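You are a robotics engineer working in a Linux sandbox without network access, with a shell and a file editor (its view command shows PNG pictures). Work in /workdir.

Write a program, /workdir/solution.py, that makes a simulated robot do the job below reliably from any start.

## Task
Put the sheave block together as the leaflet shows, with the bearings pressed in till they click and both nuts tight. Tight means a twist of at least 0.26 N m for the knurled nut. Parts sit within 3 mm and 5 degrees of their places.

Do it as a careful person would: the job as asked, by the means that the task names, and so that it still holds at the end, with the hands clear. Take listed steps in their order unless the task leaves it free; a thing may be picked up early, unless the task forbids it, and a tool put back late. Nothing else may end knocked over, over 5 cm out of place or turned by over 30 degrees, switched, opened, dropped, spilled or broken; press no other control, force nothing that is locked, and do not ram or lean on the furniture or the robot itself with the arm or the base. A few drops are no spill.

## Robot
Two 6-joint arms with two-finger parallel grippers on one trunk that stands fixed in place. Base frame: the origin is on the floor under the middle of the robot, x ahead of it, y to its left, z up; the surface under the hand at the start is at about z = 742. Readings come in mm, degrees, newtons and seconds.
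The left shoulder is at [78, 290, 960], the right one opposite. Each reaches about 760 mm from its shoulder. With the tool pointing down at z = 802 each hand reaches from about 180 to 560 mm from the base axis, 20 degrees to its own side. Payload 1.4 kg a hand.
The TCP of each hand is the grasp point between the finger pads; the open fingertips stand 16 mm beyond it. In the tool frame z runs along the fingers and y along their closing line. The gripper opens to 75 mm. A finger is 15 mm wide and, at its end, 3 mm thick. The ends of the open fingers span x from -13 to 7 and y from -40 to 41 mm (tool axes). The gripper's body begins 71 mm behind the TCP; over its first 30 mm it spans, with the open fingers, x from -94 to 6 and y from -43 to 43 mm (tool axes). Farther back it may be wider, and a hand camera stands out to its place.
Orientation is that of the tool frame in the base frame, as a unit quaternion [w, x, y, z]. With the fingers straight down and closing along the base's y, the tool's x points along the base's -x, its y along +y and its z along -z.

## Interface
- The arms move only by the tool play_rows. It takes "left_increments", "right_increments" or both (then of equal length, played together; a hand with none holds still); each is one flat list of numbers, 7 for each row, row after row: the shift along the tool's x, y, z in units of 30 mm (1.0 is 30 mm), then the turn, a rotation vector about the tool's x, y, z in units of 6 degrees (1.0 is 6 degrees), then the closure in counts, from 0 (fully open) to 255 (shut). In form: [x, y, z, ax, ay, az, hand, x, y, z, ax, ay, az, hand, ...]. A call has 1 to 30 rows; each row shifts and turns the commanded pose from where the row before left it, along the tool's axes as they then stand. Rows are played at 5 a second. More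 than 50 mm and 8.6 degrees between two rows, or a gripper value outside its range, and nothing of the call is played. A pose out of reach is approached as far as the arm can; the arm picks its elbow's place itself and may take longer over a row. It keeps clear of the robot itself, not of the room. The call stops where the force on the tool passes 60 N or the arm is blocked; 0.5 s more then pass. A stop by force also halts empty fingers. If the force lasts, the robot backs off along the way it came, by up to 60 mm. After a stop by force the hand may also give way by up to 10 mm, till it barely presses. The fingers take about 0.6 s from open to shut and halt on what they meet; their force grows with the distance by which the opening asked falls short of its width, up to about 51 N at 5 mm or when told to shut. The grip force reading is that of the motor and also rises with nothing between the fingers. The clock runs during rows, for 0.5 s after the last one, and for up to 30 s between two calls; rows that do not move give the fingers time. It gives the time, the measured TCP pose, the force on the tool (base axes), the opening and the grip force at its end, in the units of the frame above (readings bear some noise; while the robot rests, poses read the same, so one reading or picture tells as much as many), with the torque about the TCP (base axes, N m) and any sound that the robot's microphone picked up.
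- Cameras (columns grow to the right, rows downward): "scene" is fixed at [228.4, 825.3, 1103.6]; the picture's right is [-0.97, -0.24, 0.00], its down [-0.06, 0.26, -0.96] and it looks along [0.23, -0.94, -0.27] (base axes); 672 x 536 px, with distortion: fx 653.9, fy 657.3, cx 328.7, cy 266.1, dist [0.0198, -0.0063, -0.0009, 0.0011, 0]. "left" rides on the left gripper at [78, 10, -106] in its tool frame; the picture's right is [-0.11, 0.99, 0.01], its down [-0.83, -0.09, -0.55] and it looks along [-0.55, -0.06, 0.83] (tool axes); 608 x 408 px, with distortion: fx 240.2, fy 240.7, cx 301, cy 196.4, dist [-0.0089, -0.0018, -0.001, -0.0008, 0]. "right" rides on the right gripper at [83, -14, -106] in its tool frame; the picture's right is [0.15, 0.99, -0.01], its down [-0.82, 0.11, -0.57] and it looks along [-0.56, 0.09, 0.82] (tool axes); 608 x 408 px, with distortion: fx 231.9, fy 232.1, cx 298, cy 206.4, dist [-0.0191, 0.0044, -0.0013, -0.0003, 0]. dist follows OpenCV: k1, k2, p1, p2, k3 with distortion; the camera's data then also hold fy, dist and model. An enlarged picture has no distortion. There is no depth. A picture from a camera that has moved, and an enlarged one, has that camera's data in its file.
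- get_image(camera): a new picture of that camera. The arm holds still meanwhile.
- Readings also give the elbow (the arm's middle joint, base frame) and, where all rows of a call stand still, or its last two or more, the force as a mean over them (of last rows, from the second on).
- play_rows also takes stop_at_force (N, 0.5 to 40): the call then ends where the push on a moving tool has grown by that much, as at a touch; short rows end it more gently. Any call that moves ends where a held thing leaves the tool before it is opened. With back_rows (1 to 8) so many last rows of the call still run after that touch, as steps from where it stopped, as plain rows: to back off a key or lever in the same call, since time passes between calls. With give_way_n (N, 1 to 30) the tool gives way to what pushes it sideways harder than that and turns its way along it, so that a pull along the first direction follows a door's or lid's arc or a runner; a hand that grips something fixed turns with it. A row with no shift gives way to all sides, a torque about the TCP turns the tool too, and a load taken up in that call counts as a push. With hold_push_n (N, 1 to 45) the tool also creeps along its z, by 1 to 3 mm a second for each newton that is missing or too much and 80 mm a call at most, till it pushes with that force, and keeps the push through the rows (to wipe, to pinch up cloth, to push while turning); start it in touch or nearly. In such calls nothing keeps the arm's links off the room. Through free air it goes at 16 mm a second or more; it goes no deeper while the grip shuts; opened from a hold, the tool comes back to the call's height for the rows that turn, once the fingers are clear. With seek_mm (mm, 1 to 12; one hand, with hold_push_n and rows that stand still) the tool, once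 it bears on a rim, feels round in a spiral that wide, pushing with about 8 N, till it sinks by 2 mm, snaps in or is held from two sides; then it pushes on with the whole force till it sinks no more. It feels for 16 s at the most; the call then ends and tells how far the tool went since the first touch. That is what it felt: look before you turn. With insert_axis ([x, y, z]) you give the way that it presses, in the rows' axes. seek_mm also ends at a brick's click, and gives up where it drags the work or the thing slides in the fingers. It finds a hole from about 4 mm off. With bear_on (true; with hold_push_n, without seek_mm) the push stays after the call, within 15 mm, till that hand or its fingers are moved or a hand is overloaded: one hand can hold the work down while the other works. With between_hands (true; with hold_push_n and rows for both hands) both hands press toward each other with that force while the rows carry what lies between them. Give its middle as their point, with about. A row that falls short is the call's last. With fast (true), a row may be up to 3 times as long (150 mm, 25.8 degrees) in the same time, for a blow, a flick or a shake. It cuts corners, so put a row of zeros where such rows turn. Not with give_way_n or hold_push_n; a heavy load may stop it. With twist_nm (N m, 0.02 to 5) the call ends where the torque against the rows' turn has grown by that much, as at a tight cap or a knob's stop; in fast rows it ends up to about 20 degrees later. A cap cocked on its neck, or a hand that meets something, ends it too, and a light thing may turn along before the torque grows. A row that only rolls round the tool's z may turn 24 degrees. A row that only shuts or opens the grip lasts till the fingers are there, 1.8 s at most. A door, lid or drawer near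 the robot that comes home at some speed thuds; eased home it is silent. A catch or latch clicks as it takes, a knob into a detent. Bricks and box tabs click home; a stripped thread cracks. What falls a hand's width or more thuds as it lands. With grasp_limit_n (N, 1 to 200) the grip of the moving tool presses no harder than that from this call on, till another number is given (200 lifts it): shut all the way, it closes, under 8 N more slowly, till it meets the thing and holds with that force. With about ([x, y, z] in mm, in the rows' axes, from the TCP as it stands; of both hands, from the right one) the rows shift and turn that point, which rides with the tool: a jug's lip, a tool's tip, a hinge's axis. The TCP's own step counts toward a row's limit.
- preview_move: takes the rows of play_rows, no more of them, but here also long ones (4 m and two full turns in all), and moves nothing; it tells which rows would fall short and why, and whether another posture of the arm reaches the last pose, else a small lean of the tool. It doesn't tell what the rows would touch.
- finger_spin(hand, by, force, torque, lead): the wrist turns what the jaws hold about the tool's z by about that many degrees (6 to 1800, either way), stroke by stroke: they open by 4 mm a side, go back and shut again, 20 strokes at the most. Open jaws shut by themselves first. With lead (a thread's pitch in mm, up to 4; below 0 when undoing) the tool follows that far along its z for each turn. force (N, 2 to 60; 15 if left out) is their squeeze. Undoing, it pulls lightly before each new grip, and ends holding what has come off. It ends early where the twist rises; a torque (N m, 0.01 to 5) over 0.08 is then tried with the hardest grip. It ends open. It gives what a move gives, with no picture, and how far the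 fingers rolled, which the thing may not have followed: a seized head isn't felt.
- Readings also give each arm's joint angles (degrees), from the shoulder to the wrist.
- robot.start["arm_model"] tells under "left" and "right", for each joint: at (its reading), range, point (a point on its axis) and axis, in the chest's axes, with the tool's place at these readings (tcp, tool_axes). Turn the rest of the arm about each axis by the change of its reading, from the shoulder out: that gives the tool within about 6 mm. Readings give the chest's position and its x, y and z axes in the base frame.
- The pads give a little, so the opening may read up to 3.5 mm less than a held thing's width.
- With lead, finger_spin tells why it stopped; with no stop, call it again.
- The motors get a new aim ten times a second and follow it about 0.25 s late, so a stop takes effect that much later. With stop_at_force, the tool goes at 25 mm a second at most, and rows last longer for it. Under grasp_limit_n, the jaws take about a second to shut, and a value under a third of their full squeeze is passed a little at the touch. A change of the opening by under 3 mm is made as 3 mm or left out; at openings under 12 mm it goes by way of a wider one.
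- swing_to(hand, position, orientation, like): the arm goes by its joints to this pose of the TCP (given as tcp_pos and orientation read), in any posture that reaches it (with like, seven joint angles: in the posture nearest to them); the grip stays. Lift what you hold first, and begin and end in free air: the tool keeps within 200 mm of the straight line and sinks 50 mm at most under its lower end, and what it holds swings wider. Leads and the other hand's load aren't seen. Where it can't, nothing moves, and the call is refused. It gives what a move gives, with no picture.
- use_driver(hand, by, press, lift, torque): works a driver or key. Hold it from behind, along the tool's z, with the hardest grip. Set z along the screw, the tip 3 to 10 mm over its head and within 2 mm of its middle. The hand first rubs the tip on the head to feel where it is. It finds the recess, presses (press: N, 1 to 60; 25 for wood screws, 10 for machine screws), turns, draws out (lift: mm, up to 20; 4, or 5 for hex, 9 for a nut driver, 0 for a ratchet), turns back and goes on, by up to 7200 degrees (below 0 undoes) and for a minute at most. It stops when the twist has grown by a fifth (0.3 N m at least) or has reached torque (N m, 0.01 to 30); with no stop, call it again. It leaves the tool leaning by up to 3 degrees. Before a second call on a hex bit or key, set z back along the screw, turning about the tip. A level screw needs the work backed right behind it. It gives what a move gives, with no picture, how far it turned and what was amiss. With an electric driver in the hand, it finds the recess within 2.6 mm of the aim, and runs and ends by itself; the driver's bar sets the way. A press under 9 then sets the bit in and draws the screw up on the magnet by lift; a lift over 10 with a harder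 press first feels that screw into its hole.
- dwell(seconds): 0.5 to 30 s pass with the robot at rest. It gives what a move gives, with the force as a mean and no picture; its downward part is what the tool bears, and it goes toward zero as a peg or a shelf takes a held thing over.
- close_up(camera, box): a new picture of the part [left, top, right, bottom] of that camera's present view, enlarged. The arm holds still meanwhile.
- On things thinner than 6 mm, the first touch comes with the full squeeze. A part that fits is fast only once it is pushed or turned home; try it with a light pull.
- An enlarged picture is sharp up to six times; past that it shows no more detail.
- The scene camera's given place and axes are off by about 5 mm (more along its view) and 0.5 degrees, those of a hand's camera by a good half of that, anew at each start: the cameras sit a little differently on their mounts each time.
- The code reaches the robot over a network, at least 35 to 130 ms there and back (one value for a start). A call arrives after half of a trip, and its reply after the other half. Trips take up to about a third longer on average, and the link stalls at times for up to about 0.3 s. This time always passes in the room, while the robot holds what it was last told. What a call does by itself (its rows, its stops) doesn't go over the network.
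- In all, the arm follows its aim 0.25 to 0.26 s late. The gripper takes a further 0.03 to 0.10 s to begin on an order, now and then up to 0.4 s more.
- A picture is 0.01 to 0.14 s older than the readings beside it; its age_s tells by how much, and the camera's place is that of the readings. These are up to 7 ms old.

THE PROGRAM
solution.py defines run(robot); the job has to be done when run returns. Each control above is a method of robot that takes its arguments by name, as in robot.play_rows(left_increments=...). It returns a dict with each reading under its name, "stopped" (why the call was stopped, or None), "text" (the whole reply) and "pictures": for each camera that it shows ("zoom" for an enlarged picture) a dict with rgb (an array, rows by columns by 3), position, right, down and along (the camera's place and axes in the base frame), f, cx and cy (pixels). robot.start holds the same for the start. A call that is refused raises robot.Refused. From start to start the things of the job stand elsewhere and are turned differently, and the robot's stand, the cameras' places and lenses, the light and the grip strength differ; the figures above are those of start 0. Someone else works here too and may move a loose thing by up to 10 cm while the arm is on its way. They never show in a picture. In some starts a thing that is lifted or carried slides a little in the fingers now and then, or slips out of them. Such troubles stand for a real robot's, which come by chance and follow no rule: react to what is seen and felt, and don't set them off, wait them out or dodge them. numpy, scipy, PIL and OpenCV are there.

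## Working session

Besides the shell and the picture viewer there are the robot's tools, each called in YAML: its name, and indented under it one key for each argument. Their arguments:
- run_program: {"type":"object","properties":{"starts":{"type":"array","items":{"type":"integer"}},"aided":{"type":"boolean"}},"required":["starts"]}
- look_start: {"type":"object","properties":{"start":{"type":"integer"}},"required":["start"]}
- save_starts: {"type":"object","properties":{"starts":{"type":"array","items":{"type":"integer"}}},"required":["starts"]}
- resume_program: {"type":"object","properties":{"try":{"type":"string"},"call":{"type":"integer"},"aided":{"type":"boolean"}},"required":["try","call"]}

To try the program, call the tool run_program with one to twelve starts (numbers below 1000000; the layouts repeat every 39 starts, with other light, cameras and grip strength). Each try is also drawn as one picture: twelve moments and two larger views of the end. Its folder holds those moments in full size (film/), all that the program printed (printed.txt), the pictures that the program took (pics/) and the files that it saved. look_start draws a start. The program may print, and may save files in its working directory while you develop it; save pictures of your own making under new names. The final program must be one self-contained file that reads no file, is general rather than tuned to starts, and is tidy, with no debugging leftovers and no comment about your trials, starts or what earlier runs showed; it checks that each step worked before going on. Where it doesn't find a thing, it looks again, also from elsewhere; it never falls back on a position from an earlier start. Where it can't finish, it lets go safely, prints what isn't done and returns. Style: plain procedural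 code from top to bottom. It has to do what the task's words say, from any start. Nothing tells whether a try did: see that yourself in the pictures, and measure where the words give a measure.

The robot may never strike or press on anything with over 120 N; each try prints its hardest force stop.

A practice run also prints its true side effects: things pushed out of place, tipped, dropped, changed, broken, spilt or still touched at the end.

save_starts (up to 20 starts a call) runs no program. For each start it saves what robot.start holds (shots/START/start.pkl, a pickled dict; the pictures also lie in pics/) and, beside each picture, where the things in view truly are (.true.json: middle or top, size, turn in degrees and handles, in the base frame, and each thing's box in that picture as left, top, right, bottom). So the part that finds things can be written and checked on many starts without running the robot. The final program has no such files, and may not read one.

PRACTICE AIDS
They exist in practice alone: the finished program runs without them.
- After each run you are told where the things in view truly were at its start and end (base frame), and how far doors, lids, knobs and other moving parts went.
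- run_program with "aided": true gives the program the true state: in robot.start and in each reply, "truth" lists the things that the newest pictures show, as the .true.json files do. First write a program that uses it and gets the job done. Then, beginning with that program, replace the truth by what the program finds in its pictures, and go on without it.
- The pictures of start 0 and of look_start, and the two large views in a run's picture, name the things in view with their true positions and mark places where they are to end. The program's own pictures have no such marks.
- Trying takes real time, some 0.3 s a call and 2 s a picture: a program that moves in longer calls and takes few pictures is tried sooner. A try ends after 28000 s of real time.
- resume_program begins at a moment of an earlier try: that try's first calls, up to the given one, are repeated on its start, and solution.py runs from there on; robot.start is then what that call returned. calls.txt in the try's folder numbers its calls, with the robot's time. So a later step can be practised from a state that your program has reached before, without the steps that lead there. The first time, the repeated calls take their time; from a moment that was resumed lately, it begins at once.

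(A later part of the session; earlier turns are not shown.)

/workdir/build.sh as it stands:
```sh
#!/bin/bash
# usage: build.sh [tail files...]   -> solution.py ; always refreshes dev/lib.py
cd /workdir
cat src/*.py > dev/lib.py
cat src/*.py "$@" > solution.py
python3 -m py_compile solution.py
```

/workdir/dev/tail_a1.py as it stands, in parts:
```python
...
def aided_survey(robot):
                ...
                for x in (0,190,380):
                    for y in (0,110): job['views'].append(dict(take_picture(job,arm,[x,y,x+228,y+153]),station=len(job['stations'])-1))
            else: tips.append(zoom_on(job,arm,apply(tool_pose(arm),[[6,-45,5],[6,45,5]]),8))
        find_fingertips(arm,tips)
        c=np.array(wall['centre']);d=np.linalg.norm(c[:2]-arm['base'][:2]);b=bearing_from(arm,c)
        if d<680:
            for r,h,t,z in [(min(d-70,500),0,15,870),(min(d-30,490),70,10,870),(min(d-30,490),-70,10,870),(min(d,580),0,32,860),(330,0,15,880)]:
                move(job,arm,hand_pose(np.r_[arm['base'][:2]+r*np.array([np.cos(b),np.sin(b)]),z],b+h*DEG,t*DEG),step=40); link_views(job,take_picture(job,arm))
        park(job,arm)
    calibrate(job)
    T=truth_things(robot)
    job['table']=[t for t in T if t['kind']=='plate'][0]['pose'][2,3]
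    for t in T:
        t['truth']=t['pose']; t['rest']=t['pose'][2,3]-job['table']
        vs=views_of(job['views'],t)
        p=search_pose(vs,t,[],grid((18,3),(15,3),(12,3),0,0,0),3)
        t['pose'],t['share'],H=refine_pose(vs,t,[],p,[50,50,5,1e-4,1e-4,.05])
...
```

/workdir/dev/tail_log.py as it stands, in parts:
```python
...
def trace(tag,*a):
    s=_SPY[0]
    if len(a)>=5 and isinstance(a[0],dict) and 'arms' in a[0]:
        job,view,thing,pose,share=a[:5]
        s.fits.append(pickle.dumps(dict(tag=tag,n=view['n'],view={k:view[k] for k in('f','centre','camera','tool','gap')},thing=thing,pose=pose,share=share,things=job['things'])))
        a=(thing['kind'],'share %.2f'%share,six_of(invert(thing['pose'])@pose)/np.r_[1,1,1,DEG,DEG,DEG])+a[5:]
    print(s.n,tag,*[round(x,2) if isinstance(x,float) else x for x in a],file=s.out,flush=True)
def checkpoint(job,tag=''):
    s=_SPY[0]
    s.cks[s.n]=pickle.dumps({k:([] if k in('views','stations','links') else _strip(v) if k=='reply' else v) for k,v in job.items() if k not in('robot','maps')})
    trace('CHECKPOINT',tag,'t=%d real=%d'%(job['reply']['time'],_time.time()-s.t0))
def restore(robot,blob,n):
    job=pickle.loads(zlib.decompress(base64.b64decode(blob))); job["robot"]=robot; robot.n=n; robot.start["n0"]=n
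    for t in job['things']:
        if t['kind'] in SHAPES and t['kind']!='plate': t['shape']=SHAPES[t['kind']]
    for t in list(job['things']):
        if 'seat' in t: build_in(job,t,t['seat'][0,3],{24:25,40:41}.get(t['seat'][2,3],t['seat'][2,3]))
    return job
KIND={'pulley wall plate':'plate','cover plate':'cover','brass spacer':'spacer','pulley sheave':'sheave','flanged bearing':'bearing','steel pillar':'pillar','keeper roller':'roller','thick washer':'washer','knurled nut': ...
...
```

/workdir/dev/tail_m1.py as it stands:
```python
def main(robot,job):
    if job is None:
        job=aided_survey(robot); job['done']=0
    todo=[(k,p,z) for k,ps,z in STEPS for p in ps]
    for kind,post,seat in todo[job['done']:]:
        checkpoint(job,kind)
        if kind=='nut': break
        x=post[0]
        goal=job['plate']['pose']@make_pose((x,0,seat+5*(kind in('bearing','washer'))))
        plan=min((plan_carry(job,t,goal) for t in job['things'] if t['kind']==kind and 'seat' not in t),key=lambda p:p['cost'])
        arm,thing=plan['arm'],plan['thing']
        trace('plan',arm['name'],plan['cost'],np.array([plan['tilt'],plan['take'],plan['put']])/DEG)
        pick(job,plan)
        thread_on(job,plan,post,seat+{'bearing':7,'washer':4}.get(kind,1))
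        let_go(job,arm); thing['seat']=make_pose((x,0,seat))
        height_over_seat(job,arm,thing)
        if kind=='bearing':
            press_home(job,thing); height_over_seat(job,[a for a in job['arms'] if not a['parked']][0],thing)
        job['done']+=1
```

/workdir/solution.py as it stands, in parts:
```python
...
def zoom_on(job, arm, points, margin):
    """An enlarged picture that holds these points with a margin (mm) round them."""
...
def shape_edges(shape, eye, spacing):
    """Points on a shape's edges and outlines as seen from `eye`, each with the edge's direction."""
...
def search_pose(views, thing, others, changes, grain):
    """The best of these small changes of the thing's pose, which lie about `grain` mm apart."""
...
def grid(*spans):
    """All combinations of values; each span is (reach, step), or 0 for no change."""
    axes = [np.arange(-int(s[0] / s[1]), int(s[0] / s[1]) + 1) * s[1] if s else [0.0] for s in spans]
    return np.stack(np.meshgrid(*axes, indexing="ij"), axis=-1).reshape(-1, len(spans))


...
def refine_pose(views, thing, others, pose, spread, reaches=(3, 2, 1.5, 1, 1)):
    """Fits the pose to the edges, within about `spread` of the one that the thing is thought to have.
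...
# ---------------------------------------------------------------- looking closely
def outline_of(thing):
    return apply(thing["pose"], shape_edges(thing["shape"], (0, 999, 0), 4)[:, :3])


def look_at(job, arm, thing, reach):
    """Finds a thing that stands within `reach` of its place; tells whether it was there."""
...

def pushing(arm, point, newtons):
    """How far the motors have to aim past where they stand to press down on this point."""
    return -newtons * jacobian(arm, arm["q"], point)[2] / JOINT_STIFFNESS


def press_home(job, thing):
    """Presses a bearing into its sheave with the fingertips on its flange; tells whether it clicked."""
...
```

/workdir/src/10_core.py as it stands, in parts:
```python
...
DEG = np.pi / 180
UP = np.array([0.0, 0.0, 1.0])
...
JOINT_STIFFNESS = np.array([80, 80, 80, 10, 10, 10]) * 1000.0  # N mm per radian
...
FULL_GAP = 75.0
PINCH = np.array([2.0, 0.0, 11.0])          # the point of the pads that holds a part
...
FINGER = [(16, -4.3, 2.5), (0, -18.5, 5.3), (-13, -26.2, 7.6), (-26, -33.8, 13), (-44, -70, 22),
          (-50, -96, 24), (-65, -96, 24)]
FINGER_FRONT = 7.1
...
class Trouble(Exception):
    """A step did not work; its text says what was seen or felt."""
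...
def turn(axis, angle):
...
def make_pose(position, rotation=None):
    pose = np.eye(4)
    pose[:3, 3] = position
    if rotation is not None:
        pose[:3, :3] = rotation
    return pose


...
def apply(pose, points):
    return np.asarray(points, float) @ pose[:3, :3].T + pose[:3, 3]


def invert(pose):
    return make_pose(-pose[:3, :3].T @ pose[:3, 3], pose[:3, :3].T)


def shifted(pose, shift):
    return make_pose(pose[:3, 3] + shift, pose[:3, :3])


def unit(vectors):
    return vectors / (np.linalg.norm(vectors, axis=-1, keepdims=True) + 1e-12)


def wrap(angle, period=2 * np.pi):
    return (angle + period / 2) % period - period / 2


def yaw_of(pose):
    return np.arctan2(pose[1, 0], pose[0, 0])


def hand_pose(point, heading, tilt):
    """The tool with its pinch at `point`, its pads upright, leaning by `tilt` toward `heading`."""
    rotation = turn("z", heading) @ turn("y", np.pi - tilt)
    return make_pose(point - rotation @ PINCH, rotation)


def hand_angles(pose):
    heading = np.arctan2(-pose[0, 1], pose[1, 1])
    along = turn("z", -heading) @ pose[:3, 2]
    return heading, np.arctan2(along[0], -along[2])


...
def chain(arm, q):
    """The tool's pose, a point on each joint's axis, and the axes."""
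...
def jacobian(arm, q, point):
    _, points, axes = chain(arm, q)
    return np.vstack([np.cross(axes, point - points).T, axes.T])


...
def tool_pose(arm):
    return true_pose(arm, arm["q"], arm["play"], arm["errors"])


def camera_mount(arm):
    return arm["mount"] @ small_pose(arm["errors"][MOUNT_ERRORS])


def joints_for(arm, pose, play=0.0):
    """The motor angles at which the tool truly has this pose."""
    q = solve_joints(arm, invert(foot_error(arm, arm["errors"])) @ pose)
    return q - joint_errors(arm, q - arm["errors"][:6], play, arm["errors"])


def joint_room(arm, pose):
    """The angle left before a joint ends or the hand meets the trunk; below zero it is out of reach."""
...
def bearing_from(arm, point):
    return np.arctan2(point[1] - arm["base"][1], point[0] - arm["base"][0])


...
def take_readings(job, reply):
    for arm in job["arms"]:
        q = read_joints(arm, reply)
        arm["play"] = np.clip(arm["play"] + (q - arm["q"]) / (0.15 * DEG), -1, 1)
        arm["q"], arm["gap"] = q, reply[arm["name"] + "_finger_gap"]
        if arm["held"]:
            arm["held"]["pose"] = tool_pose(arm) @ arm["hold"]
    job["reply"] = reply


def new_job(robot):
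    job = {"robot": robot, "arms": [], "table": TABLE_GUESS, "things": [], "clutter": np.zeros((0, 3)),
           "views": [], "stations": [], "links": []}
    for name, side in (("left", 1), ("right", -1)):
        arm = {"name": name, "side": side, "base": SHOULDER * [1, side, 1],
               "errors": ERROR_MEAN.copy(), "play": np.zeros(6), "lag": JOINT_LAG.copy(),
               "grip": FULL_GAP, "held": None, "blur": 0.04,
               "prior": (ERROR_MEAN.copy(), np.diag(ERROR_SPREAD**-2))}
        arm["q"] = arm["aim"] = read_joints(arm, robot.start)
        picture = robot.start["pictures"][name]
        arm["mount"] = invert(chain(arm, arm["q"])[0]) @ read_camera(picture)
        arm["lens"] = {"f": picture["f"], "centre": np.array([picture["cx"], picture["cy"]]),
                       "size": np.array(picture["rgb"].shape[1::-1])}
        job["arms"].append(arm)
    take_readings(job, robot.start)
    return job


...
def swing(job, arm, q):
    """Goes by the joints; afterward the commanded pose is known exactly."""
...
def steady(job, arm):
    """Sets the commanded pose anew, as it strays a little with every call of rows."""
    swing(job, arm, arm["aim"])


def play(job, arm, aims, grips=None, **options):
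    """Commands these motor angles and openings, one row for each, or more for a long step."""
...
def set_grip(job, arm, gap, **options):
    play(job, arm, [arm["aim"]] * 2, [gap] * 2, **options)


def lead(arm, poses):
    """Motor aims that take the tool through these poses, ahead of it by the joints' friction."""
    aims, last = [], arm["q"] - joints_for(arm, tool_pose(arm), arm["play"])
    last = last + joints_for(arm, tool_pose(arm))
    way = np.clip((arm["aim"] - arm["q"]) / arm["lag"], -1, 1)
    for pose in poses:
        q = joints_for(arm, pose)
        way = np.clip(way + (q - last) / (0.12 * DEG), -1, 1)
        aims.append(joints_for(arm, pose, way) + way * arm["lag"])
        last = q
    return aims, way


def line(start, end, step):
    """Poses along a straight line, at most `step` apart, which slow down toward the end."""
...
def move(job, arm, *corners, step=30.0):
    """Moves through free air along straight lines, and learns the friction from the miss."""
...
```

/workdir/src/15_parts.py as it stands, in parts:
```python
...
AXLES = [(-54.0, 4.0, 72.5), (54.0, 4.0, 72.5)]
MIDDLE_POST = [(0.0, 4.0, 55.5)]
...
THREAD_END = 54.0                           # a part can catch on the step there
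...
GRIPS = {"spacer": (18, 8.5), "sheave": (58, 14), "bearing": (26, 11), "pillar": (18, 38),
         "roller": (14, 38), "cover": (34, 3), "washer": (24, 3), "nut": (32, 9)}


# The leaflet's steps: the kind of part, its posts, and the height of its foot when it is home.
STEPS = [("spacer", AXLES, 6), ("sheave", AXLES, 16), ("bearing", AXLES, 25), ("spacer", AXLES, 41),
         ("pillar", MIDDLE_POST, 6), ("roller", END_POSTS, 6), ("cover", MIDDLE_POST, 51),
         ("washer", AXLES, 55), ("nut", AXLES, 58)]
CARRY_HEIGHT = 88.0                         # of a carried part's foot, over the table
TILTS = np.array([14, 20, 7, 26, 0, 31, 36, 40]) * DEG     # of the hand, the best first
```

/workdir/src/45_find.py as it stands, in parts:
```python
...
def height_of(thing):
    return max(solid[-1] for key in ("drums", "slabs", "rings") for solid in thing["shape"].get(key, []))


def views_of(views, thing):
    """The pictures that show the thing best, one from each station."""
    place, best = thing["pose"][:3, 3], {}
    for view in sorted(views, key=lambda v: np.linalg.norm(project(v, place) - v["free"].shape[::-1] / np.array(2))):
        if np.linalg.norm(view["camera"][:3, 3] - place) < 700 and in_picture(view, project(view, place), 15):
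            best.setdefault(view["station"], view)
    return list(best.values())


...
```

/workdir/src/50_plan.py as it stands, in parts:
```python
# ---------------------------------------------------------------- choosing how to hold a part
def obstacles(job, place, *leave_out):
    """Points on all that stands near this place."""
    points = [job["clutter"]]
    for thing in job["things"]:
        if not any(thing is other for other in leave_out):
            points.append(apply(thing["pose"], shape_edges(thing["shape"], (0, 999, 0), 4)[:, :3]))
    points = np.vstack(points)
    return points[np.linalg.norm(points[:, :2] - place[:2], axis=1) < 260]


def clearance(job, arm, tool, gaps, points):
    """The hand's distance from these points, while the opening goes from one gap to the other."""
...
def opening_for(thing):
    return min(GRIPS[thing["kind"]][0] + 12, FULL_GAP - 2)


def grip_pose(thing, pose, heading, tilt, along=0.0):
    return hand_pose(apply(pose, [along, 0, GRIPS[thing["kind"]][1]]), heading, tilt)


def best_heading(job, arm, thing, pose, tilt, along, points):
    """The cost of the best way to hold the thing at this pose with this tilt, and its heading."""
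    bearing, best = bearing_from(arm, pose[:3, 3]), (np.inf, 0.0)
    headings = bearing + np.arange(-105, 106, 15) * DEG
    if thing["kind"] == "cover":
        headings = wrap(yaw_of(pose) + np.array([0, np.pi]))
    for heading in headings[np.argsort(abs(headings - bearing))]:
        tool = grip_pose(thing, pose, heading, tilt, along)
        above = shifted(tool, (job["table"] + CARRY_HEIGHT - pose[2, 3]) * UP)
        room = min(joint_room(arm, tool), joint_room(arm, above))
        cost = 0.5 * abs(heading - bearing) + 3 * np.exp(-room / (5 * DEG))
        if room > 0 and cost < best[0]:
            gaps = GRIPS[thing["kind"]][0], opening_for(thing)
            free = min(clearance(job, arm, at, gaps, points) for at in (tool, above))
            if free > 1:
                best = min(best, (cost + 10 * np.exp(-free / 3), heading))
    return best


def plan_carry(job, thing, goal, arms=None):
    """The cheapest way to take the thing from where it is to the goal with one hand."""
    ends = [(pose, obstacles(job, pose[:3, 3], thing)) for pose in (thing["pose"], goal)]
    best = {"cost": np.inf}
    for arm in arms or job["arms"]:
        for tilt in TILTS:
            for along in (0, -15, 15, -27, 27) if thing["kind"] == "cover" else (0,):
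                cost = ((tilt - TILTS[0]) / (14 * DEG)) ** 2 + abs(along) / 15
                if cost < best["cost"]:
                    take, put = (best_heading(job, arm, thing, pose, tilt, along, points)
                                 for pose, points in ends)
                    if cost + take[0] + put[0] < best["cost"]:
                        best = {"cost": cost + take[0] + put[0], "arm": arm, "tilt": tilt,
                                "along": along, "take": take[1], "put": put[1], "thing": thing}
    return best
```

```bash
cd /workdir && python3 - <<'E'
import re
s=open('src/10_core.py').read()
s=s.replace('''    job["reply"] = reply
''','''    job["reply"] = reply
    job["snaps"] += "snap" in str(reply.get("heard"))
''').replace('''"views": [], "stations": [], "links": []}''','''"views": [], "stations": [], "links": [], "spots": [], "snaps": 0}''')
s=s.replace('''"grip": FULL_GAP, "held": None, "blur": 0.04,''','''"grip": FULL_GAP, "held": None, "blur": 0.04, "parked": False,''')
s=s.replace('''def lead(arm, poses):''','''def pushing(arm, point, newtons):
    """How far the motors have to aim past where they stand to press down on this point."""
    return -newtons * jacobian(arm, arm["q"], point)[2] / JOINT_STIFFNESS


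def lead(arm, poses):''')
open('src/10_core.py','w').write(s)
s=open('src/15_parts.py').read()
s=s.replace('''"washer": (24, 3), "nut": (32, 9)}

''','''"washer": (24, 3), "nut": (32, 9), "post": (8, 24)}
''')
s=s.replace('''CARRY_HEIGHT =''','''RELEASE = {"bearing": 7, "washer": 4, "nut": 6}     # let go this far over the seat; others 1
NUT_TWIST = 0.53                            # N m as read; up to 0.2 of it is the joints' friction
CARRY_HEIGHT =''')
open('src/15_parts.py','w').write(s)
s=open('src/50_plan.py').read()
s+='''def plan_step(job, kind, posts, seat):
    """Which part goes on which post next, so that the other post is left an easy part too."""
    things = [thing for thing in job["things"] if thing["kind"] == kind]
    if not things:
        raise Trouble(f"no loose {kind} is to be seen")
    plans = [dict(plan_carry(job, thing, job["plate"]["pose"] @ make_pose((post[0], 0, seat))),
                  thing=thing, post=post) for thing in things for post in posts]

    def both(plan):
        rest = [min(other["cost"], 20) for other in plans
                if other["thing"] is not plan["thing"] and other["post"] != plan["post"]]
        return 1.1 * min(plan["cost"], 20) + min(rest, default=0)

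    return min(plans, key=both)


def plan_relay(job, thing, goal):
    """The best way to a free spot from which the thing can be taken on to its goal."""
    best = {"cost": np.inf}
    for spot in job["spots"]:
        pose = make_pose(spot, thing["pose"][:3, :3])
        near = np.linalg.norm((obstacles(job, spot, thing) - spot)[:, :2], axis=1).min(initial=99)
        if near > GRIPS[thing["kind"]][0] / 2 + 8 and np.linalg.norm(spot - thing["pose"][:3, 3]) > 20:
            onward = plan_carry(job, dict(thing, pose=pose), goal)["cost"]
            plan = plan_carry(job, thing, pose) if onward < best["cost"] else best
            if plan["cost"] + onward < best["cost"]:
                best = dict(plan, cost=plan["cost"] + onward, spot=pose)
    return best


def plan_stroke(job, nut):
    """The arm, the tilt and the headings of the longest stroke that turns this nut."""
    points, best = obstacles(job, nut["pose"][:3, 3], nut), {"length": 0}
    for arm in job["arms"]:
        for rank, tilt in enumerate(TILTS):
            stroke = []
            for heading in bearing_from(arm, nut["pose"][:3, 3]) + np.arange(88, -89, -8) * DEG:
                tool = grip_pose(nut, nut["pose"], heading, tilt)
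                free = (min(joint_room(arm, tool), joint_room(arm, shifted(tool, 30 * UP))) > 3 * DEG
                        and clearance(job, arm, tool, (GRIPS["nut"][0], 52), points) > 2)
                stroke = stroke + [heading] if free else []
                if len(stroke) > 3 and len(stroke) - 0.4 * rank > best["length"]:
                    best = {"length": len(stroke) - 0.4 * rank, "arm": arm, "tilt": tilt, "headings": stroke}
    if not best["length"]:
        raise Trouble("no hand can turn the nut")
    return best["arm"], best["tilt"], best["headings"]


'''
s=s.replace("def plan_carry(job, thing, goal, arms=None):","def plan_carry(job, thing, goal):").replace('for arm in arms or job["arms"]:','for arm in job["arms"]:')
open('src/50_plan.py','w').write(s)
E
cat > src/55_look.py <<'E'
# ---------------------------------------------------------------- looking closely
def look_at(job, arm, thing, reach):
    """Finds a thing that stands within `reach` of its place; tells whether it was there."""
    view = zoom_on(job, arm, outline_of(thing), reach + 4)
    turns = (reach / 100, 0.012) if "slabs" in thing["shape"] else 0
    pose = search_pose([view], thing, job["things"], grid((reach, 1), (reach, 1), 0, 0, 0, turns), 1.2)
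    lean = (0.4 if turns else 0.1) * DEG
    pose, share, _ = refine_pose([view], thing, job["things"], pose, [20, 20, 0.7, lean, lean, 0.2],
                                 (5, 3, 2, 1.5, 1, 1))
    trace("look", job, view, thing, pose, share)  #D
    if share > 0.45:
        thing["pose"] = pose
    return share > 0.45


def must_see(job, arm, thing):
    if not (look_at(job, arm, thing, 5) or look_at(job, arm, thing, 12)):
        thing["lost"] = True
        raise Trouble(f"the {thing['kind']} is not where it was")


def look_at_held(job, arm):
    """Finds how the held part sits between the fingers."""
    thing = arm["held"]
    if not holds(arm):
        raise Trouble(f"the {thing['kind']} has left the fingers")
    view = zoom_on(job, arm, outline_of(thing), 8)
    pose = search_pose([view], thing, job["things"], grid((4, 0.5), (1, 0.5), 0, 0, 0, 0), 0.8)
    pose, share, _ = refine_pose([view], thing, job["things"], pose, [3, 1, 0.7, 0.3 * DEG, 2 * DEG, 0.01],
                                 (3, 2, 1.5, 1, 1))
    trace("held", job, view, thing, pose, share)  #D
    if share < 0.4:
        raise Trouble(f"the {thing['kind']} does not sit in the fingers as it was taken")
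    thing["pose"], arm["hold"] = pose, invert(tool_pose(arm)) @ pose


def height_on_post(job, arm, thing, x, heights):
    """The height of a part's foot on its post, which is near one of these heights."""
    must_see(job, arm, job["plate"])
    guesses = [dict(thing, pose=job["plate"]["pose"] @ make_pose((x, 0, height))) for height in heights]
    view = zoom_on(job, arm, np.vstack([outline_of(guess) for guess in guesses]), 8)
    others, fits = [other for other in job["things"] if other is not thing], []
    for guess in guesses:
        pose = search_pose([view], guess, others, grid((1, 0.5), (1, 0.5), (4, 0.5), 0, 0, 0), 0.8)
        fits.append(refine_pose([view], guess, others, pose, [0.4, 0.4, 5, DEG, DEG, 0.01]))
        trace("seat", job, view, guess, *fits[-1][:2])  #D
    pose, share, _ = max(fits, key=lambda fit: fit[1])
    if share < 0.4:
        thing["lost"] = True
        raise Trouble(f"the {thing['kind']} is not on its post")
    height = apply(invert(job["plate"]["pose"]), pose[:3, 3])[2]
    thing["pose"] = job["plate"]["pose"] @ make_pose((x, 0, height))
    return height


E
cat > src/60_hands.py <<'E'
# ---------------------------------------------------------------- handling
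def holds(arm):
    return arm["held"] is not None and -4 < arm["gap"] - GRIPS[arm["held"]["kind"]][0] < 2


def raised(job, arm, tool):
    """The pose at or over this one where the hand and its load pass over all the parts."""
    lowest = (tool @ arm["hold"])[2, 3] if arm["held"] else apply(tool, PINCH)[2] - 8
    return shifted(tool, max(job["table"] + CARRY_HEIGHT - lowest, 0) * UP)


def around_shoulder(arm, bearing, reach, height, tilt, roll=0.0):
    spot = arm["base"] * (1, 1, 0) + (reach * np.cos(bearing), reach * np.sin(bearing), height)
    return hand_pose(spot, bearing + roll, tilt)


def route(job, arm, start, end):
    """The corners of a way between two raised poses: straight, or else round by the arm's middle reach."""
    bearing = np.mean([bearing_from(arm, pose[:3, 3]) for pose in (start, end)])
    height, tilt = max(start[2, 3], end[2, 3]), hand_angles(end)[1]

    def margin(corners):
        poses = [pose for ends in zip(corners, corners[1:]) for pose in line(*ends, 30)]
        return min(min(clearance(job, arm, pose, (0, FULL_GAP), job["clutter"]),
                       20 + 5 * joint_room(arm, pose) / DEG) for pose in poses)

    ways = [[start, around_shoulder(arm, bearing, reach, height, tilt), end] for reach in (400, 350, 300)]
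    enough = min(19, margin([start, start]) - 1, margin([end, end]) - 1)
    return [start, end] if margin([start, end]) > enough else max(ways, key=margin)


def park(job, arm):
    if not arm["parked"]:
        start = raised(job, arm, tool_pose(arm))
        drawn_in = around_shoulder(arm, bearing_from(arm, start[:3, 3]), 280, 1020, 15 * DEG)
        move(job, arm, *route(job, arm, start, drawn_in),
             around_shoulder(arm, arm["side"] * 50 * DEG, 250, 1050, 20 * DEG), step=40)
        arm["parked"] = True


def travel(job, arm, goal):
    for other in job["arms"]:
        if other is not arm:
            park(job, other)
    arm["parked"] = False
    move(job, arm, *route(job, arm, raised(job, arm, tool_pose(arm)), raised(job, arm, goal)))
    steady(job, arm)
    if raised(job, arm, goal)[2, 3] > goal[2, 3] + 7:
        move(job, arm, goal, step=10)


def settle_at(job, arm, goal):
    for _ in range(3):
        move(job, arm, goal, step=8)
        miss = apply(tool_pose(arm), PINCH) - apply(goal, PINCH)
        trace("settle", turn("z", -hand_angles(goal)[0]) @ miss)  #D
        if np.all(abs(miss) < 1.5):
            break


def grasp(job, plan):
    arm, thing = plan["arm"], plan["thing"]
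    settle_at(job, arm, grip_pose(thing, thing["pose"], plan["take"], plan["tilt"], plan["along"]))
    set_grip(job, arm, 0, grasp_limit_n=200 if thing["kind"] == "cover" else 25)
    trace("shut", arm["gap"], job["reply"][arm["name"] + "_gripper_force"])  #D
    pose = thing["pose"] if thing["kind"] == "cover" else make_pose(thing["pose"][:3, 3], turn("z", plan["take"]))
    arm["held"], arm["hold"], arm["source"] = thing, invert(tool_pose(arm)) @ pose, pose
    arm["hold"][1, 3] = 0
    if not holds(arm):
        raise Trouble(f"the fingers closed to {arm['gap']} mm on the {thing['kind']}")


def pick(job, plan):
    arm, thing = plan["arm"], plan["thing"]

    def above():
        grip = grip_pose(thing, thing["pose"], plan["take"], plan["tilt"], plan["along"])
        return shifted(grip, (height_of(thing) - GRIPS[thing["kind"]][1] + 14) * UP)

    arm["grip"] = FULL_GAP
    travel(job, arm, raised(job, arm, above()))
    must_see(job, arm, thing)
    arm["grip"] = opening_for(thing)
    move(job, arm, above(), step=15)
    must_see(job, arm, thing)
    grasp(job, plan)
    if thing["rest"] == 0:
        job["spots"].append(arm["source"][:3, 3])
    move(job, arm, raised(job, arm, tool_pose(arm)), step=15)
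    look_at_held(job, arm)


def let_go(job, arm, gap):
    arm["held"] = None
    play(job, arm, [arm["q"]] * 3, [arm["grip"], gap, gap])
    move(job, arm, raised(job, arm, tool_pose(arm)), step=15)


def put_down(job, arm, pose):
    thing = arm["held"]
    travel(job, arm, shifted(pose, 15 * UP) @ invert(arm["hold"]))
    peck(job, arm, pose @ invert(arm["hold"]), 8, 4)
    let_go(job, arm, opening_for(thing))
    thing["pose"], thing["rest"] = pose, thing["rest"] * (pose[2, 3] > job["table"] + 5)


# ---------------------------------------------------------------- putting a part on its post
def tool_over(job, plan, height):
    """The tool's pose with the held part's foot at this height over its post."""
    arm, plate = plan["arm"], job["plate"]["pose"]
    yaw = plan["put"] - yaw_of(plate)
    if arm["held"]["kind"] == "cover":
        yaw = np.pi * round((yaw + (arm["hold"][1, 1] < 0) * np.pi) / np.pi)
    return plate @ make_pose((plan["post"][0], 0, height), turn("z", yaw)) @ invert(arm["hold"])


def held_offset(job, plan):
    """Where the held part's foot is, from the foot of its post."""
    return plan["thing"]["pose"][:3, 3] - apply(job["plate"]["pose"], (plan["post"][0], 0, 0))


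def peck(job, arm, tool, rise, depth):
    """Comes straight down through this pose, with every joint already on its way when it gets there."""
    poses = [shifted(tool, height * UP) for height in np.linspace(rise, -depth, 1 + round((rise + depth) / 2.5))]
    way = np.where(joints_for(arm, poses[-1]) - joints_for(arm, poses[0]) > -0.1 * DEG, 1.0, -1.0)
    aims = [joints_for(arm, pose, way) + way * arm["lag"] for pose in poses]
    swing(job, arm, aims[0] - way * (2 * arm["lag"] + 0.5 * DEG))
    play(job, arm, aims[:1] + aims)


def miss_on_post(job, plan, top):
    """How far the held part, which rests on a post, is seen to stand off it: a shift and a turn."""
    arm, thing = plan["arm"], plan["thing"]
    look_at(job, arm, job["plate"], 4)
    look_at_held(job, arm)
    miss = held_offset(job, plan) - top * UP
    ray = thing["pose"][:3, 3] - (tool_pose(arm) @ camera_mount(arm))[:3, 3]
    yaw = wrap(yaw_of(thing["pose"]) - yaw_of(job["plate"]["pose"]), np.pi) * (thing["kind"] == "cover")
    return (miss - ray * np.clip(miss[2], -1, 1) / ray[2]) * (1, 1, 0), yaw


def thread_on(job, plan, floor):
    """Brings the held part over its post, and lowers it to `floor` or till it catches."""
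    arm, thing = plan["arm"], plan["thing"]
    top = (AXLES[0] if thing["kind"] == "cover" else plan["post"])[2]
    frame = turn("z", -bearing_from(arm, job["plate"]["pose"][:3, 3]))  #D
    if thing["kind"] == "cover":            # from right over the posts it would hide them
        across = job["plate"]["pose"][:3, 1]
        travel(job, arm, shifted(tool_over(job, plan, top + 16), -35 * across * np.sign(across[0])))
        must_see(job, arm, job["plate"])
        move(job, arm, tool_over(job, plan, top + 12), step=10)
        look_at(job, arm, job["plate"], 3)
    else:
        travel(job, arm, tool_over(job, plan, top + 12))
        must_see(job, arm, job["plate"])
    look_at_held(job, arm)
    goal = tool_over(job, plan, top) @ arm["hold"]
    for count in range(14):
        peck(job, arm, goal @ invert(arm["hold"]), 8, 10)
        trace("peck", frame @ held_offset(job, plan) - top * UP, frame @ job["reply"][arm["name"] + "_ft_force"])  #D
        if held_offset(job, plan)[2] < top - 5:
            break
        miss, yaw = miss_on_post(job, plan, top)
        trace("miss", frame @ miss, yaw / DEG, frame @ held_offset(job, plan) - top * UP)  #D
        wish = turn("z", 2.4 * count) @ (0.12 * count, 0, 0)
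        goal = make_pose(goal[:3, 3] + 0.8 * (wish - miss), turn("z", -0.8 * yaw) @ goal[:3, :3])
    else:
        raise Trouble(f"the {thing['kind']} does not go onto its post")
    bias = np.clip(held_offset(job, plan), -1.5, 1.5) * (0.6, 0.6, 0)
    for level in [THREAD_END - 10] * (floor < THREAD_END - 10 < top - 20) + [floor]:
        move(job, arm, shifted(tool_over(job, plan, level), bias), step=6)
        trace("lower", level, frame @ held_offset(job, plan), frame @ job["reply"][arm["name"] + "_ft_force"])  #D
        if held_offset(job, plan)[2] > level + 5:
            break


def build_in(job, thing, x, height):
    """Makes a part that is home a piece of the wall plate's shape."""
    shape = dict(job["plate"]["shape"])
    for key, solids in thing["shape"].items():
        shift = {"slabs": (0, 0, height, height), "rings": (x, 0, 0, height)}.get(key, (x, 0, 0, height, height))
        shape[key] = shape.get(key, []) + [tuple(np.add(solid, shift)) for solid in solids]
    job["plate"]["shape"] = shape
    job["things"] = [other for other in job["things"] if other is not thing]


def ease_down(job, plan, seat):
    """Sees that a part has slid down to its seat, and stirs it with the fingers while it has not."""
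    arm, thing, x = plan["arm"], plan["thing"], plan["post"][0]
    for count in range(6):
        last = held_offset(job, plan)[2]
        if height_on_post(job, arm, thing, x, [seat] + [last] * int(last > seat + 3)) < seat + SLACK.get(thing["kind"], 2.5):
            return
        grasp(job, dict(plan, take=plan["put"]))
        lifted = shifted(tool_pose(arm), turn("z", 2.4 * count) @ (1.5, 0, 2))
        move(job, arm, lifted, shifted(tool_pose(arm), -5 * UP), step=2)
        let_go(job, arm, opening_for(thing))
    raise Trouble(f"the {thing['kind']} does not slide down its post")


E
cat > src/65_fasten.py <<'E'
# ---------------------------------------------------------------- pressing and screwing
def press_once(job, bearing):
    """Presses on a bearing's flange with the fingertips, which hold its hub, till it clicks."""
    plan = plan_carry(job, bearing, bearing["pose"])
    if plan["cost"] == np.inf:
        raise Trouble("no hand can press on the bearing")
    arm, corner, snaps = plan["arm"], np.array([FINGER_FRONT - 1, 0, FINGER[0][0]]), job["snaps"]

    def tips_at(height):
        tool = hand_pose(apply(job["plate"]["pose"] @ seat, height * UP), plan["put"], plan["tilt"])
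        return tool @ make_pose(PINCH - corner)

    seat, arm["grip"] = invert(job["plate"]["pose"]) @ bearing["pose"], 20
    travel(job, arm, raised(job, arm, tips_at(0)))
    must_see(job, arm, job["plate"])
    settle_at(job, arm, tips_at(24))
    peck(job, arm, tips_at(12), 8, 2)
    set_grip(job, arm, 0, grasp_limit_n=25)
    rest, tips = arm["aim"], apply(tool_pose(arm), corner)
    frame = turn("z", -arm["q"][0])  #D
    trace("press", arm["name"], plan["tilt"] / DEG, arm["gap"], frame @ (tips - bearing["pose"][:3, 3]))  #D
    step = pushing(arm, tips, 2.0)
    sink = jacobian(arm, arm["q"], tips)[:3] @ step
    try:
        for counts in np.array_split(np.linspace(1, min(18, LONGEST_LEAD / np.linalg.norm(sink)), 16), 4):
            if job["snaps"] == snaps and 9 < arm["gap"] < 17:
                play(job, arm, [rest + count * step for count in counts])
                trace(" ", frame @ (apply(tool_pose(arm), corner) - tips), frame @ job["reply"][arm["name"] + "_ft_force"])  #D
        if job["snaps"] == snaps and 9 < arm["gap"] < 17:
            axis = unit(sink) @ chain(arm, arm["aim"])[0][:3, :3]
            play(job, arm, [arm["aim"]] * 12, hold_push_n=45, insert_axis=axis.tolist())
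            trace(" h", frame @ (apply(tool_pose(arm), corner) - tips), frame @ job["reply"][arm["name"] + "_ft_force"])  #D
    except Trouble as trouble:
        print(f"While pressing a bearing in, {trouble}.")
    swing(job, arm, rest)
    let_go(job, arm, 32)


def press_home(job, bearing, snaps):
    for _ in range(4):
        if job["snaps"] == snaps:
            press_once(job, bearing)
    if job["snaps"] == snaps:
        raise Trouble("the bearing does not click")


def tighten(job, arm, nut, heading, tilt):
    """Twists the nut firmly, while bearing down so that the plate stays; tells whether it is tight."""
    set_grip(job, arm, 0, grasp_limit_n=200)
    push, last = pushing(arm, apply(tool_pose(arm), PINCH), 12.0), heading - 16 * DEG
    play(job, arm, [arm["aim"] + share * push for share in (0.3, 0.7, 1)])
    twist = 0.0
    while twist < NUT_TWIST and heading > last:
        heading -= (NUT_TWIST + 0.05 - max(twist, 0)) * 1000 / JOINT_STIFFNESS[5]
        play(job, arm, [joints_for(arm, grip_pose(nut, nut["pose"], heading, tilt)) + push])
        twist = job["reply"][arm["name"] + "_moment"][2]
        trace("tight", twist, job["reply"][arm["name"] + "_ft_force"], arm["gap"], hand_angles(tool_pose(arm))[0] / DEG)  #D
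    return twist >= NUT_TWIST


def screw_down(job, nut, x, seat):
    """Runs the nut down its axle with a light grip, which slips once it is seated, then tightens it."""
    height = apply(invert(job["plate"]["pose"]), nut["pose"][:3, 3])[2]
    nut["pose"] = job["plate"]["pose"] @ make_pose((x, 0, seat))
    arm, tilt, headings = plan_stroke(job, nut)
    trace("stroke", arm["name"], tilt / DEG, len(headings))  #D
    nut["pose"], arm["grip"] = job["plate"]["pose"] @ make_pose((x, 0, height)), 52
    travel(job, arm, grip_pose(nut, nut["pose"], headings[0], tilt))
    heights, squeeze, strokes_per_turn = [], 6, 1 + 45 // len(headings)
    for _ in range(10 * strokes_per_turn):
        height = height_on_post(job, arm, nut, x, [height])
        heights.append(height)
        trace("height", height, squeeze)  #D
        if len(heights) > strokes_per_turn and heights[-1 - strokes_per_turn] - height < 0.4:
            heights, squeeze = [], squeeze + 4
        if height < seat + (0.3 if heights else 2) and tighten(job, arm, nut, headings[0], tilt):
            return let_go(job, arm, 52)
        if arm["grip"] == 0:
            play(job, arm, [arm["q"]] * 2, [0, 52])
        set_grip(job, arm, 0, grasp_limit_n=squeeze)
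        low = shifted(nut["pose"], (-4 if height > seat + 6 else -1) * UP)
        try:
            play(job, arm, lead(arm, [grip_pose(nut, low, heading, tilt) for heading in headings
                                      if heading < hand_angles(tool_pose(arm))[0]])[0])
            trace("turn", job["reply"][arm["name"] + "_moment"][2], job["reply"][arm["name"] + "_ft_force"], arm["gap"])  #D
        except Trouble as trouble:
            if "left the tool" not in str(trouble):
                raise
        play(job, arm, [arm["q"]] * 2, [0, 52])
        back = np.arange(hand_angles(tool_pose(arm))[0], headings[0] - 4 * DEG, 18 * DEG)
        play(job, arm, lead(arm, [grip_pose(nut, nut["pose"], heading, tilt)
                                  for heading in (*back, *(headings[0] - np.array([3, 0, 0]) * DEG))])[0], fast=True)
        steady(job, arm)
    raise Trouble("the nut does not get tight")


E
cat > src/80_steps.py <<'E'
# ---------------------------------------------------------------- the job
def farthest_axle(job, plate_pose):
    return max(min(np.linalg.norm((apply(plate_pose, (x, 0, 0)) - arm["base"])[:2]) for arm in job["arms"])
               for x, _, _ in AXLES + MIDDLE_POST)


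def draw_plate_in(job):
    """Slides a wall plate that lies at the end of the arms' reach a little nearer, by its middle post."""
    plate = job["plate"]
    points = obstacles(job, plate["pose"][:3, 3], plate)
    size = np.array(plate["shape"]["slabs"][0][:2])

    def room(pose):
        return np.max(abs(apply(invert(pose), points)[:, :2]) - size, axis=1).min(initial=99)

    goal, least = plate["pose"], min(12, room(plate["pose"]))
    for angle in np.arange(-60, 61, 15) * DEG:
        for length in range(5, 50, 5):
            pose = shifted(plate["pose"], turn("z", angle) @ (-length, 0, 0))
            if room(pose) < least or np.linalg.norm(pose[:3, 3] - job["plate home"]) > LONGEST_SLIDE:
                break
            if farthest_axle(job, pose) < farthest_axle(job, goal):
                goal = pose
    if farthest_axle(job, plate["pose"]) < max(EASY_REACH, farthest_axle(job, goal) + 8):
        return
    post = {"kind": "post", "pose": plate["pose"]}
    plan = plan_carry(job, post, plate["pose"])
    if plan["cost"] < np.inf:
        arm, shift = plan["arm"], goal[:3, 3] - plate["pose"][:3, 3]
        trace("drag", arm["name"], plan["tilt"] / DEG, shift)  #D
        arm["grip"] = opening_for(post)
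        travel(job, arm, raised(job, arm, grip_pose(post, post["pose"], plan["take"], plan["tilt"])))
        must_see(job, arm, plate)
        post["pose"] = start = plate["pose"]
        grasp(job, plan)
        grip = tool_pose(arm)
        for share in np.linspace(1, 1 + 40 / np.linalg.norm(shift), 6):
            if (post["pose"] - start)[:3, 3] @ unit(shift) < np.linalg.norm(shift) - 6:
                play(job, arm, list(np.linspace(arm["aim"], joints_for(arm, shifted(grip, share * shift)), 6)))
                trace(" ", (post["pose"] - start)[:3, 3], job["reply"][arm["name"] + "_ft_force"])  #D
        plate["pose"] = shifted(start, (post["pose"] - start)[:3, 3] * (1, 1, 0))
        let_go(job, arm, opening_for(post))
        must_see(job, arm, plate)


def put_on(job, kind, posts, seat):
    """Puts a part of this kind on one of these posts; gives the plan that it followed."""
    release = seat + RELEASE.get(kind, 1)
    plan = plan_step(job, kind, posts, release)
    if plan["cost"] > 8 and kind != "cover":
        relay = plan_relay(job, plan["thing"], job["plate"]["pose"] @ make_pose((plan["post"][0], 0, release)))
        if relay["cost"] + 3 < plan["cost"]:
            trace("relay", relay["arm"]["name"], relay["cost"], plan["cost"], relay["spot"][:3, 3])  #D
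            pick(job, relay)
            put_down(job, relay["arm"], make_pose(relay["spot"][:3, 3], turn("z", relay["put"])))
            plan = plan_step(job, kind, posts, release)
    if plan["cost"] == np.inf:
        raise Trouble(f"no hand can take the {kind} to its post")
    trace("plan", plan["arm"]["name"], plan["cost"], np.array([plan["tilt"], plan["take"], plan["put"]]) / DEG, plan["along"])  #D
    pick(job, plan)
    thread_on(job, plan, release)
    let_go(job, plan["arm"], opening_for(plan["thing"]))
    return plan


def fit_part(job, kind, posts, seat):
    """Puts a part on one of these posts and gets it home, in several attempts if need be; gives the post."""
    plan, snaps = None, job["snaps"]
    for attempts_left in range(5, -1, -1):
        try:
            if not plan:
                plan = put_on(job, kind, posts, seat)
            if kind == "nut":
                screw_down(job, plan["thing"], plan["post"][0], seat)
            else:
                ease_down(job, plan, seat)
            if kind == "bearing":
                press_home(job, plan["thing"], snaps)
            build_in(job, plan["thing"], plan["post"][0], seat)
            return plan["post"]
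        except Trouble as trouble:
            trace("TROUBLE", str(trouble))  #D
            if not attempts_left:
                raise
            print(f"Trying again, as {trouble}.")
            plan = None if plan and plan["thing"].get("lost") else plan
            recover(job)


def free_hands(job):
    """Puts back what a hand holds, and lifts the hands off the work."""
    for arm in job["arms"]:
        if holds(arm):
            put_down(job, arm, arm["source"])
        elif not arm["parked"]:
            if arm["held"]:
                arm["held"]["lost"] = True
            let_go(job, arm, min(max(arm["gap"] + 10, arm["grip"]), FULL_GAP))


def recover(job):
    free_hands(job)
    for thing in job["things"]:
        if thing.pop("lost", False):
            raise Trouble("lost " + thing["kind"])


def assemble(job):
    while job["todo"]:
        kind, posts, seat = job["todo"][0]
        checkpoint(job, kind)  #D
        if any(step[0] == "pillar" for step in job["todo"]):
            draw_plate_in(job)
        posts.remove(fit_part(job, kind, posts, seat))
        if not posts:
            del job["todo"][0]


E
python3 - <<'E'
s=open('/workdir/src/15_parts.py').read()
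s=s.replace('''NUT_TWIST =''','''SLACK = {"bearing": 4.0}                    # it may be seen this far over the seat; others 2.5
LONGEST_LEAD = 185.0                        # of the command over the tool; more counts as blocked
EASY_REACH, LONGEST_SLIDE = 545.0, 42.0     # a plate that lies farther off is drawn in by this
NUT_TWIST =''')
open('/workdir/src/15_parts.py','w').write(s)
s=open('/workdir/src/45_find.py').read()
s=s.replace('''def views_of(''','''def outline_of(thing):
    return apply(thing["pose"], shape_edges(thing["shape"], (0, 999, 0), 4)[:, :3])


def views_of(''')
open('/workdir/src/45_find.py','w').write(s)
s=open('/workdir/src/50_plan.py').read()
s=s.replace('''def obstacles(job, place, *leave_out):
    """Points on all that stands near this place."""
    points = [job["clutter"]]
    for thing in job["things"]:
        if not any(thing is other for other in leave_out):
            points.append(apply(thing["pose"], shape_edges(thing["shape"], (0, 999, 0), 4)[:, :3]))
    points = np.vstack(points)
''','''def obstacles(job, place, but):
    """Points on all that stands near this place, but for one thing."""
    points = np.vstack([job["clutter"]] + [outline_of(thing) for thing in job["things"] if thing is not but])
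''')
open('/workdir/src/50_plan.py','w').write(s)
s=open('/workdir/src/10_core.py').read()
s=s.replace('''"spots": [], "snaps": 0}''','''"spots": [], "snaps": 0,
           "todo": [(kind, list(posts), seat) for kind, posts, seat in STEPS]}''')
open('/workdir/src/10_core.py','w').write(s)
s=open('/workdir/dev/tail_a1.py').read()
s=s.replace("    return job","    job['plate home']=job['plate']['pose'][:3,3].copy()\n    for t in T: t['rest']=round(t['rest'])*(t['rest']>3)\n    return job").replace("        park(job,arm)","        arm['parked']=False; park(job,arm)")
open('/workdir/dev/tail_a1.py','w').write(s+'\n')
open('/workdir/dev/tail_m1.py','w').write('''def main(robot,job):
    if job is None: job=aided_survey(robot)
    else:
        for a in job['arms']: steady(job,a)
    assemble(job)
    for a in job['arms']: park(job,a)
''')
E
./build.sh dev/tail_log.py dev/tail_a1.py dev/tail_m1.py && python3 -m pyflakes solution.py 2>&1 | head
```

```text
python3.13: No module named pyflakes
```

```bash
cd /workdir && python3 - <<'E'
s=open('src/80_steps.py').read()
a=s.index('        post["pose"] = start = plate["pose"]'); b=s.index('        let_go(job, arm, opening_for(post))')
s=s[:a]+'''        settle_at(job, arm, grip_pose(post, plate["pose"], plan["take"], plan["tilt"]))
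        set_grip(job, arm, 0, grasp_limit_n=200)
        grip, gone = tool_pose(arm), np.zeros(3)
        for share in np.linspace(1, 1 + 40 / np.linalg.norm(shift), 6):
            if arm["gap"] > 3 and (shift - gone) @ unit(shift) > 6:
                play(job, arm, list(np.linspace(arm["aim"], joints_for(arm, shifted(grip, share * shift)), 6)))
                gone = (apply(tool_pose(arm), PINCH) - apply(grip, PINCH)) * (1, 1, 0)
                trace(" ", gone, job["reply"][arm["name"] + "_ft_force"])  #D
        plate["pose"] = shifted(plate["pose"], gone)
'''+s[b:]
open('src/80_steps.py','w').write(s)
s=open('src/50_plan.py').read()
s=s.replace('gaps = GRIPS[thing["kind"]][0], opening_for(thing)','gaps = max(GRIPS[thing["kind"]][0], 14), opening_for(thing)')
open('src/50_plan.py','w').write(s)
E
cat > dev/sum.py <<'E'
import sys,glob,re
for d in sorted(glob.glob('/workdir/runs/%s_start*'%sys.argv[1]),key=lambda d:int(d.split('start')[-1])):
    out=[];pk=0;t='';lo=[]
    for l in open(d+'/dev.txt'):
        w=l.split()
        if len(w)<2: continue
        if w[1]=='CHECKPOINT': out.append('| %s@%s'%(w[2][:3],w[0])); t=' '.join(w[3:])
        elif w[1]=='plan': out.append(w[2][0].upper()+re.search(r'\[\s*(\d+)',l).group(1))
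        elif w[1]=='peck': out[-1]+='.'
        elif w[1] in('relay','drag','press'): out.append(w[1])
        elif w[1]=='h': out[-1]+='+'
        elif w[1]=='stroke': out.append('s'+w[4])
        elif w[1]=='turn': out[-1]+=','
        elif w[1]=='tight': out[-1]+='t'
        elif w[1]=='TROUBLE': out.append('<<%s %s>>'%(w[0],' '.join(w[2:])[:110]))
        elif w[1]=='TEXT' and 'heard' in l: out.append(re.search(r"'heard', '([^']*)",l).group(1))
        elif w[1]=='EXC': out.append('EXC')
        last=l
    print(d.split('/')[-1],' '.join(out),t,last[:150].strip() if 'EXC' in out else '')
E
./build.sh dev/tail_log.py dev/tail_a1.py dev/tail_m1.py; nproc
```

```text
2
```

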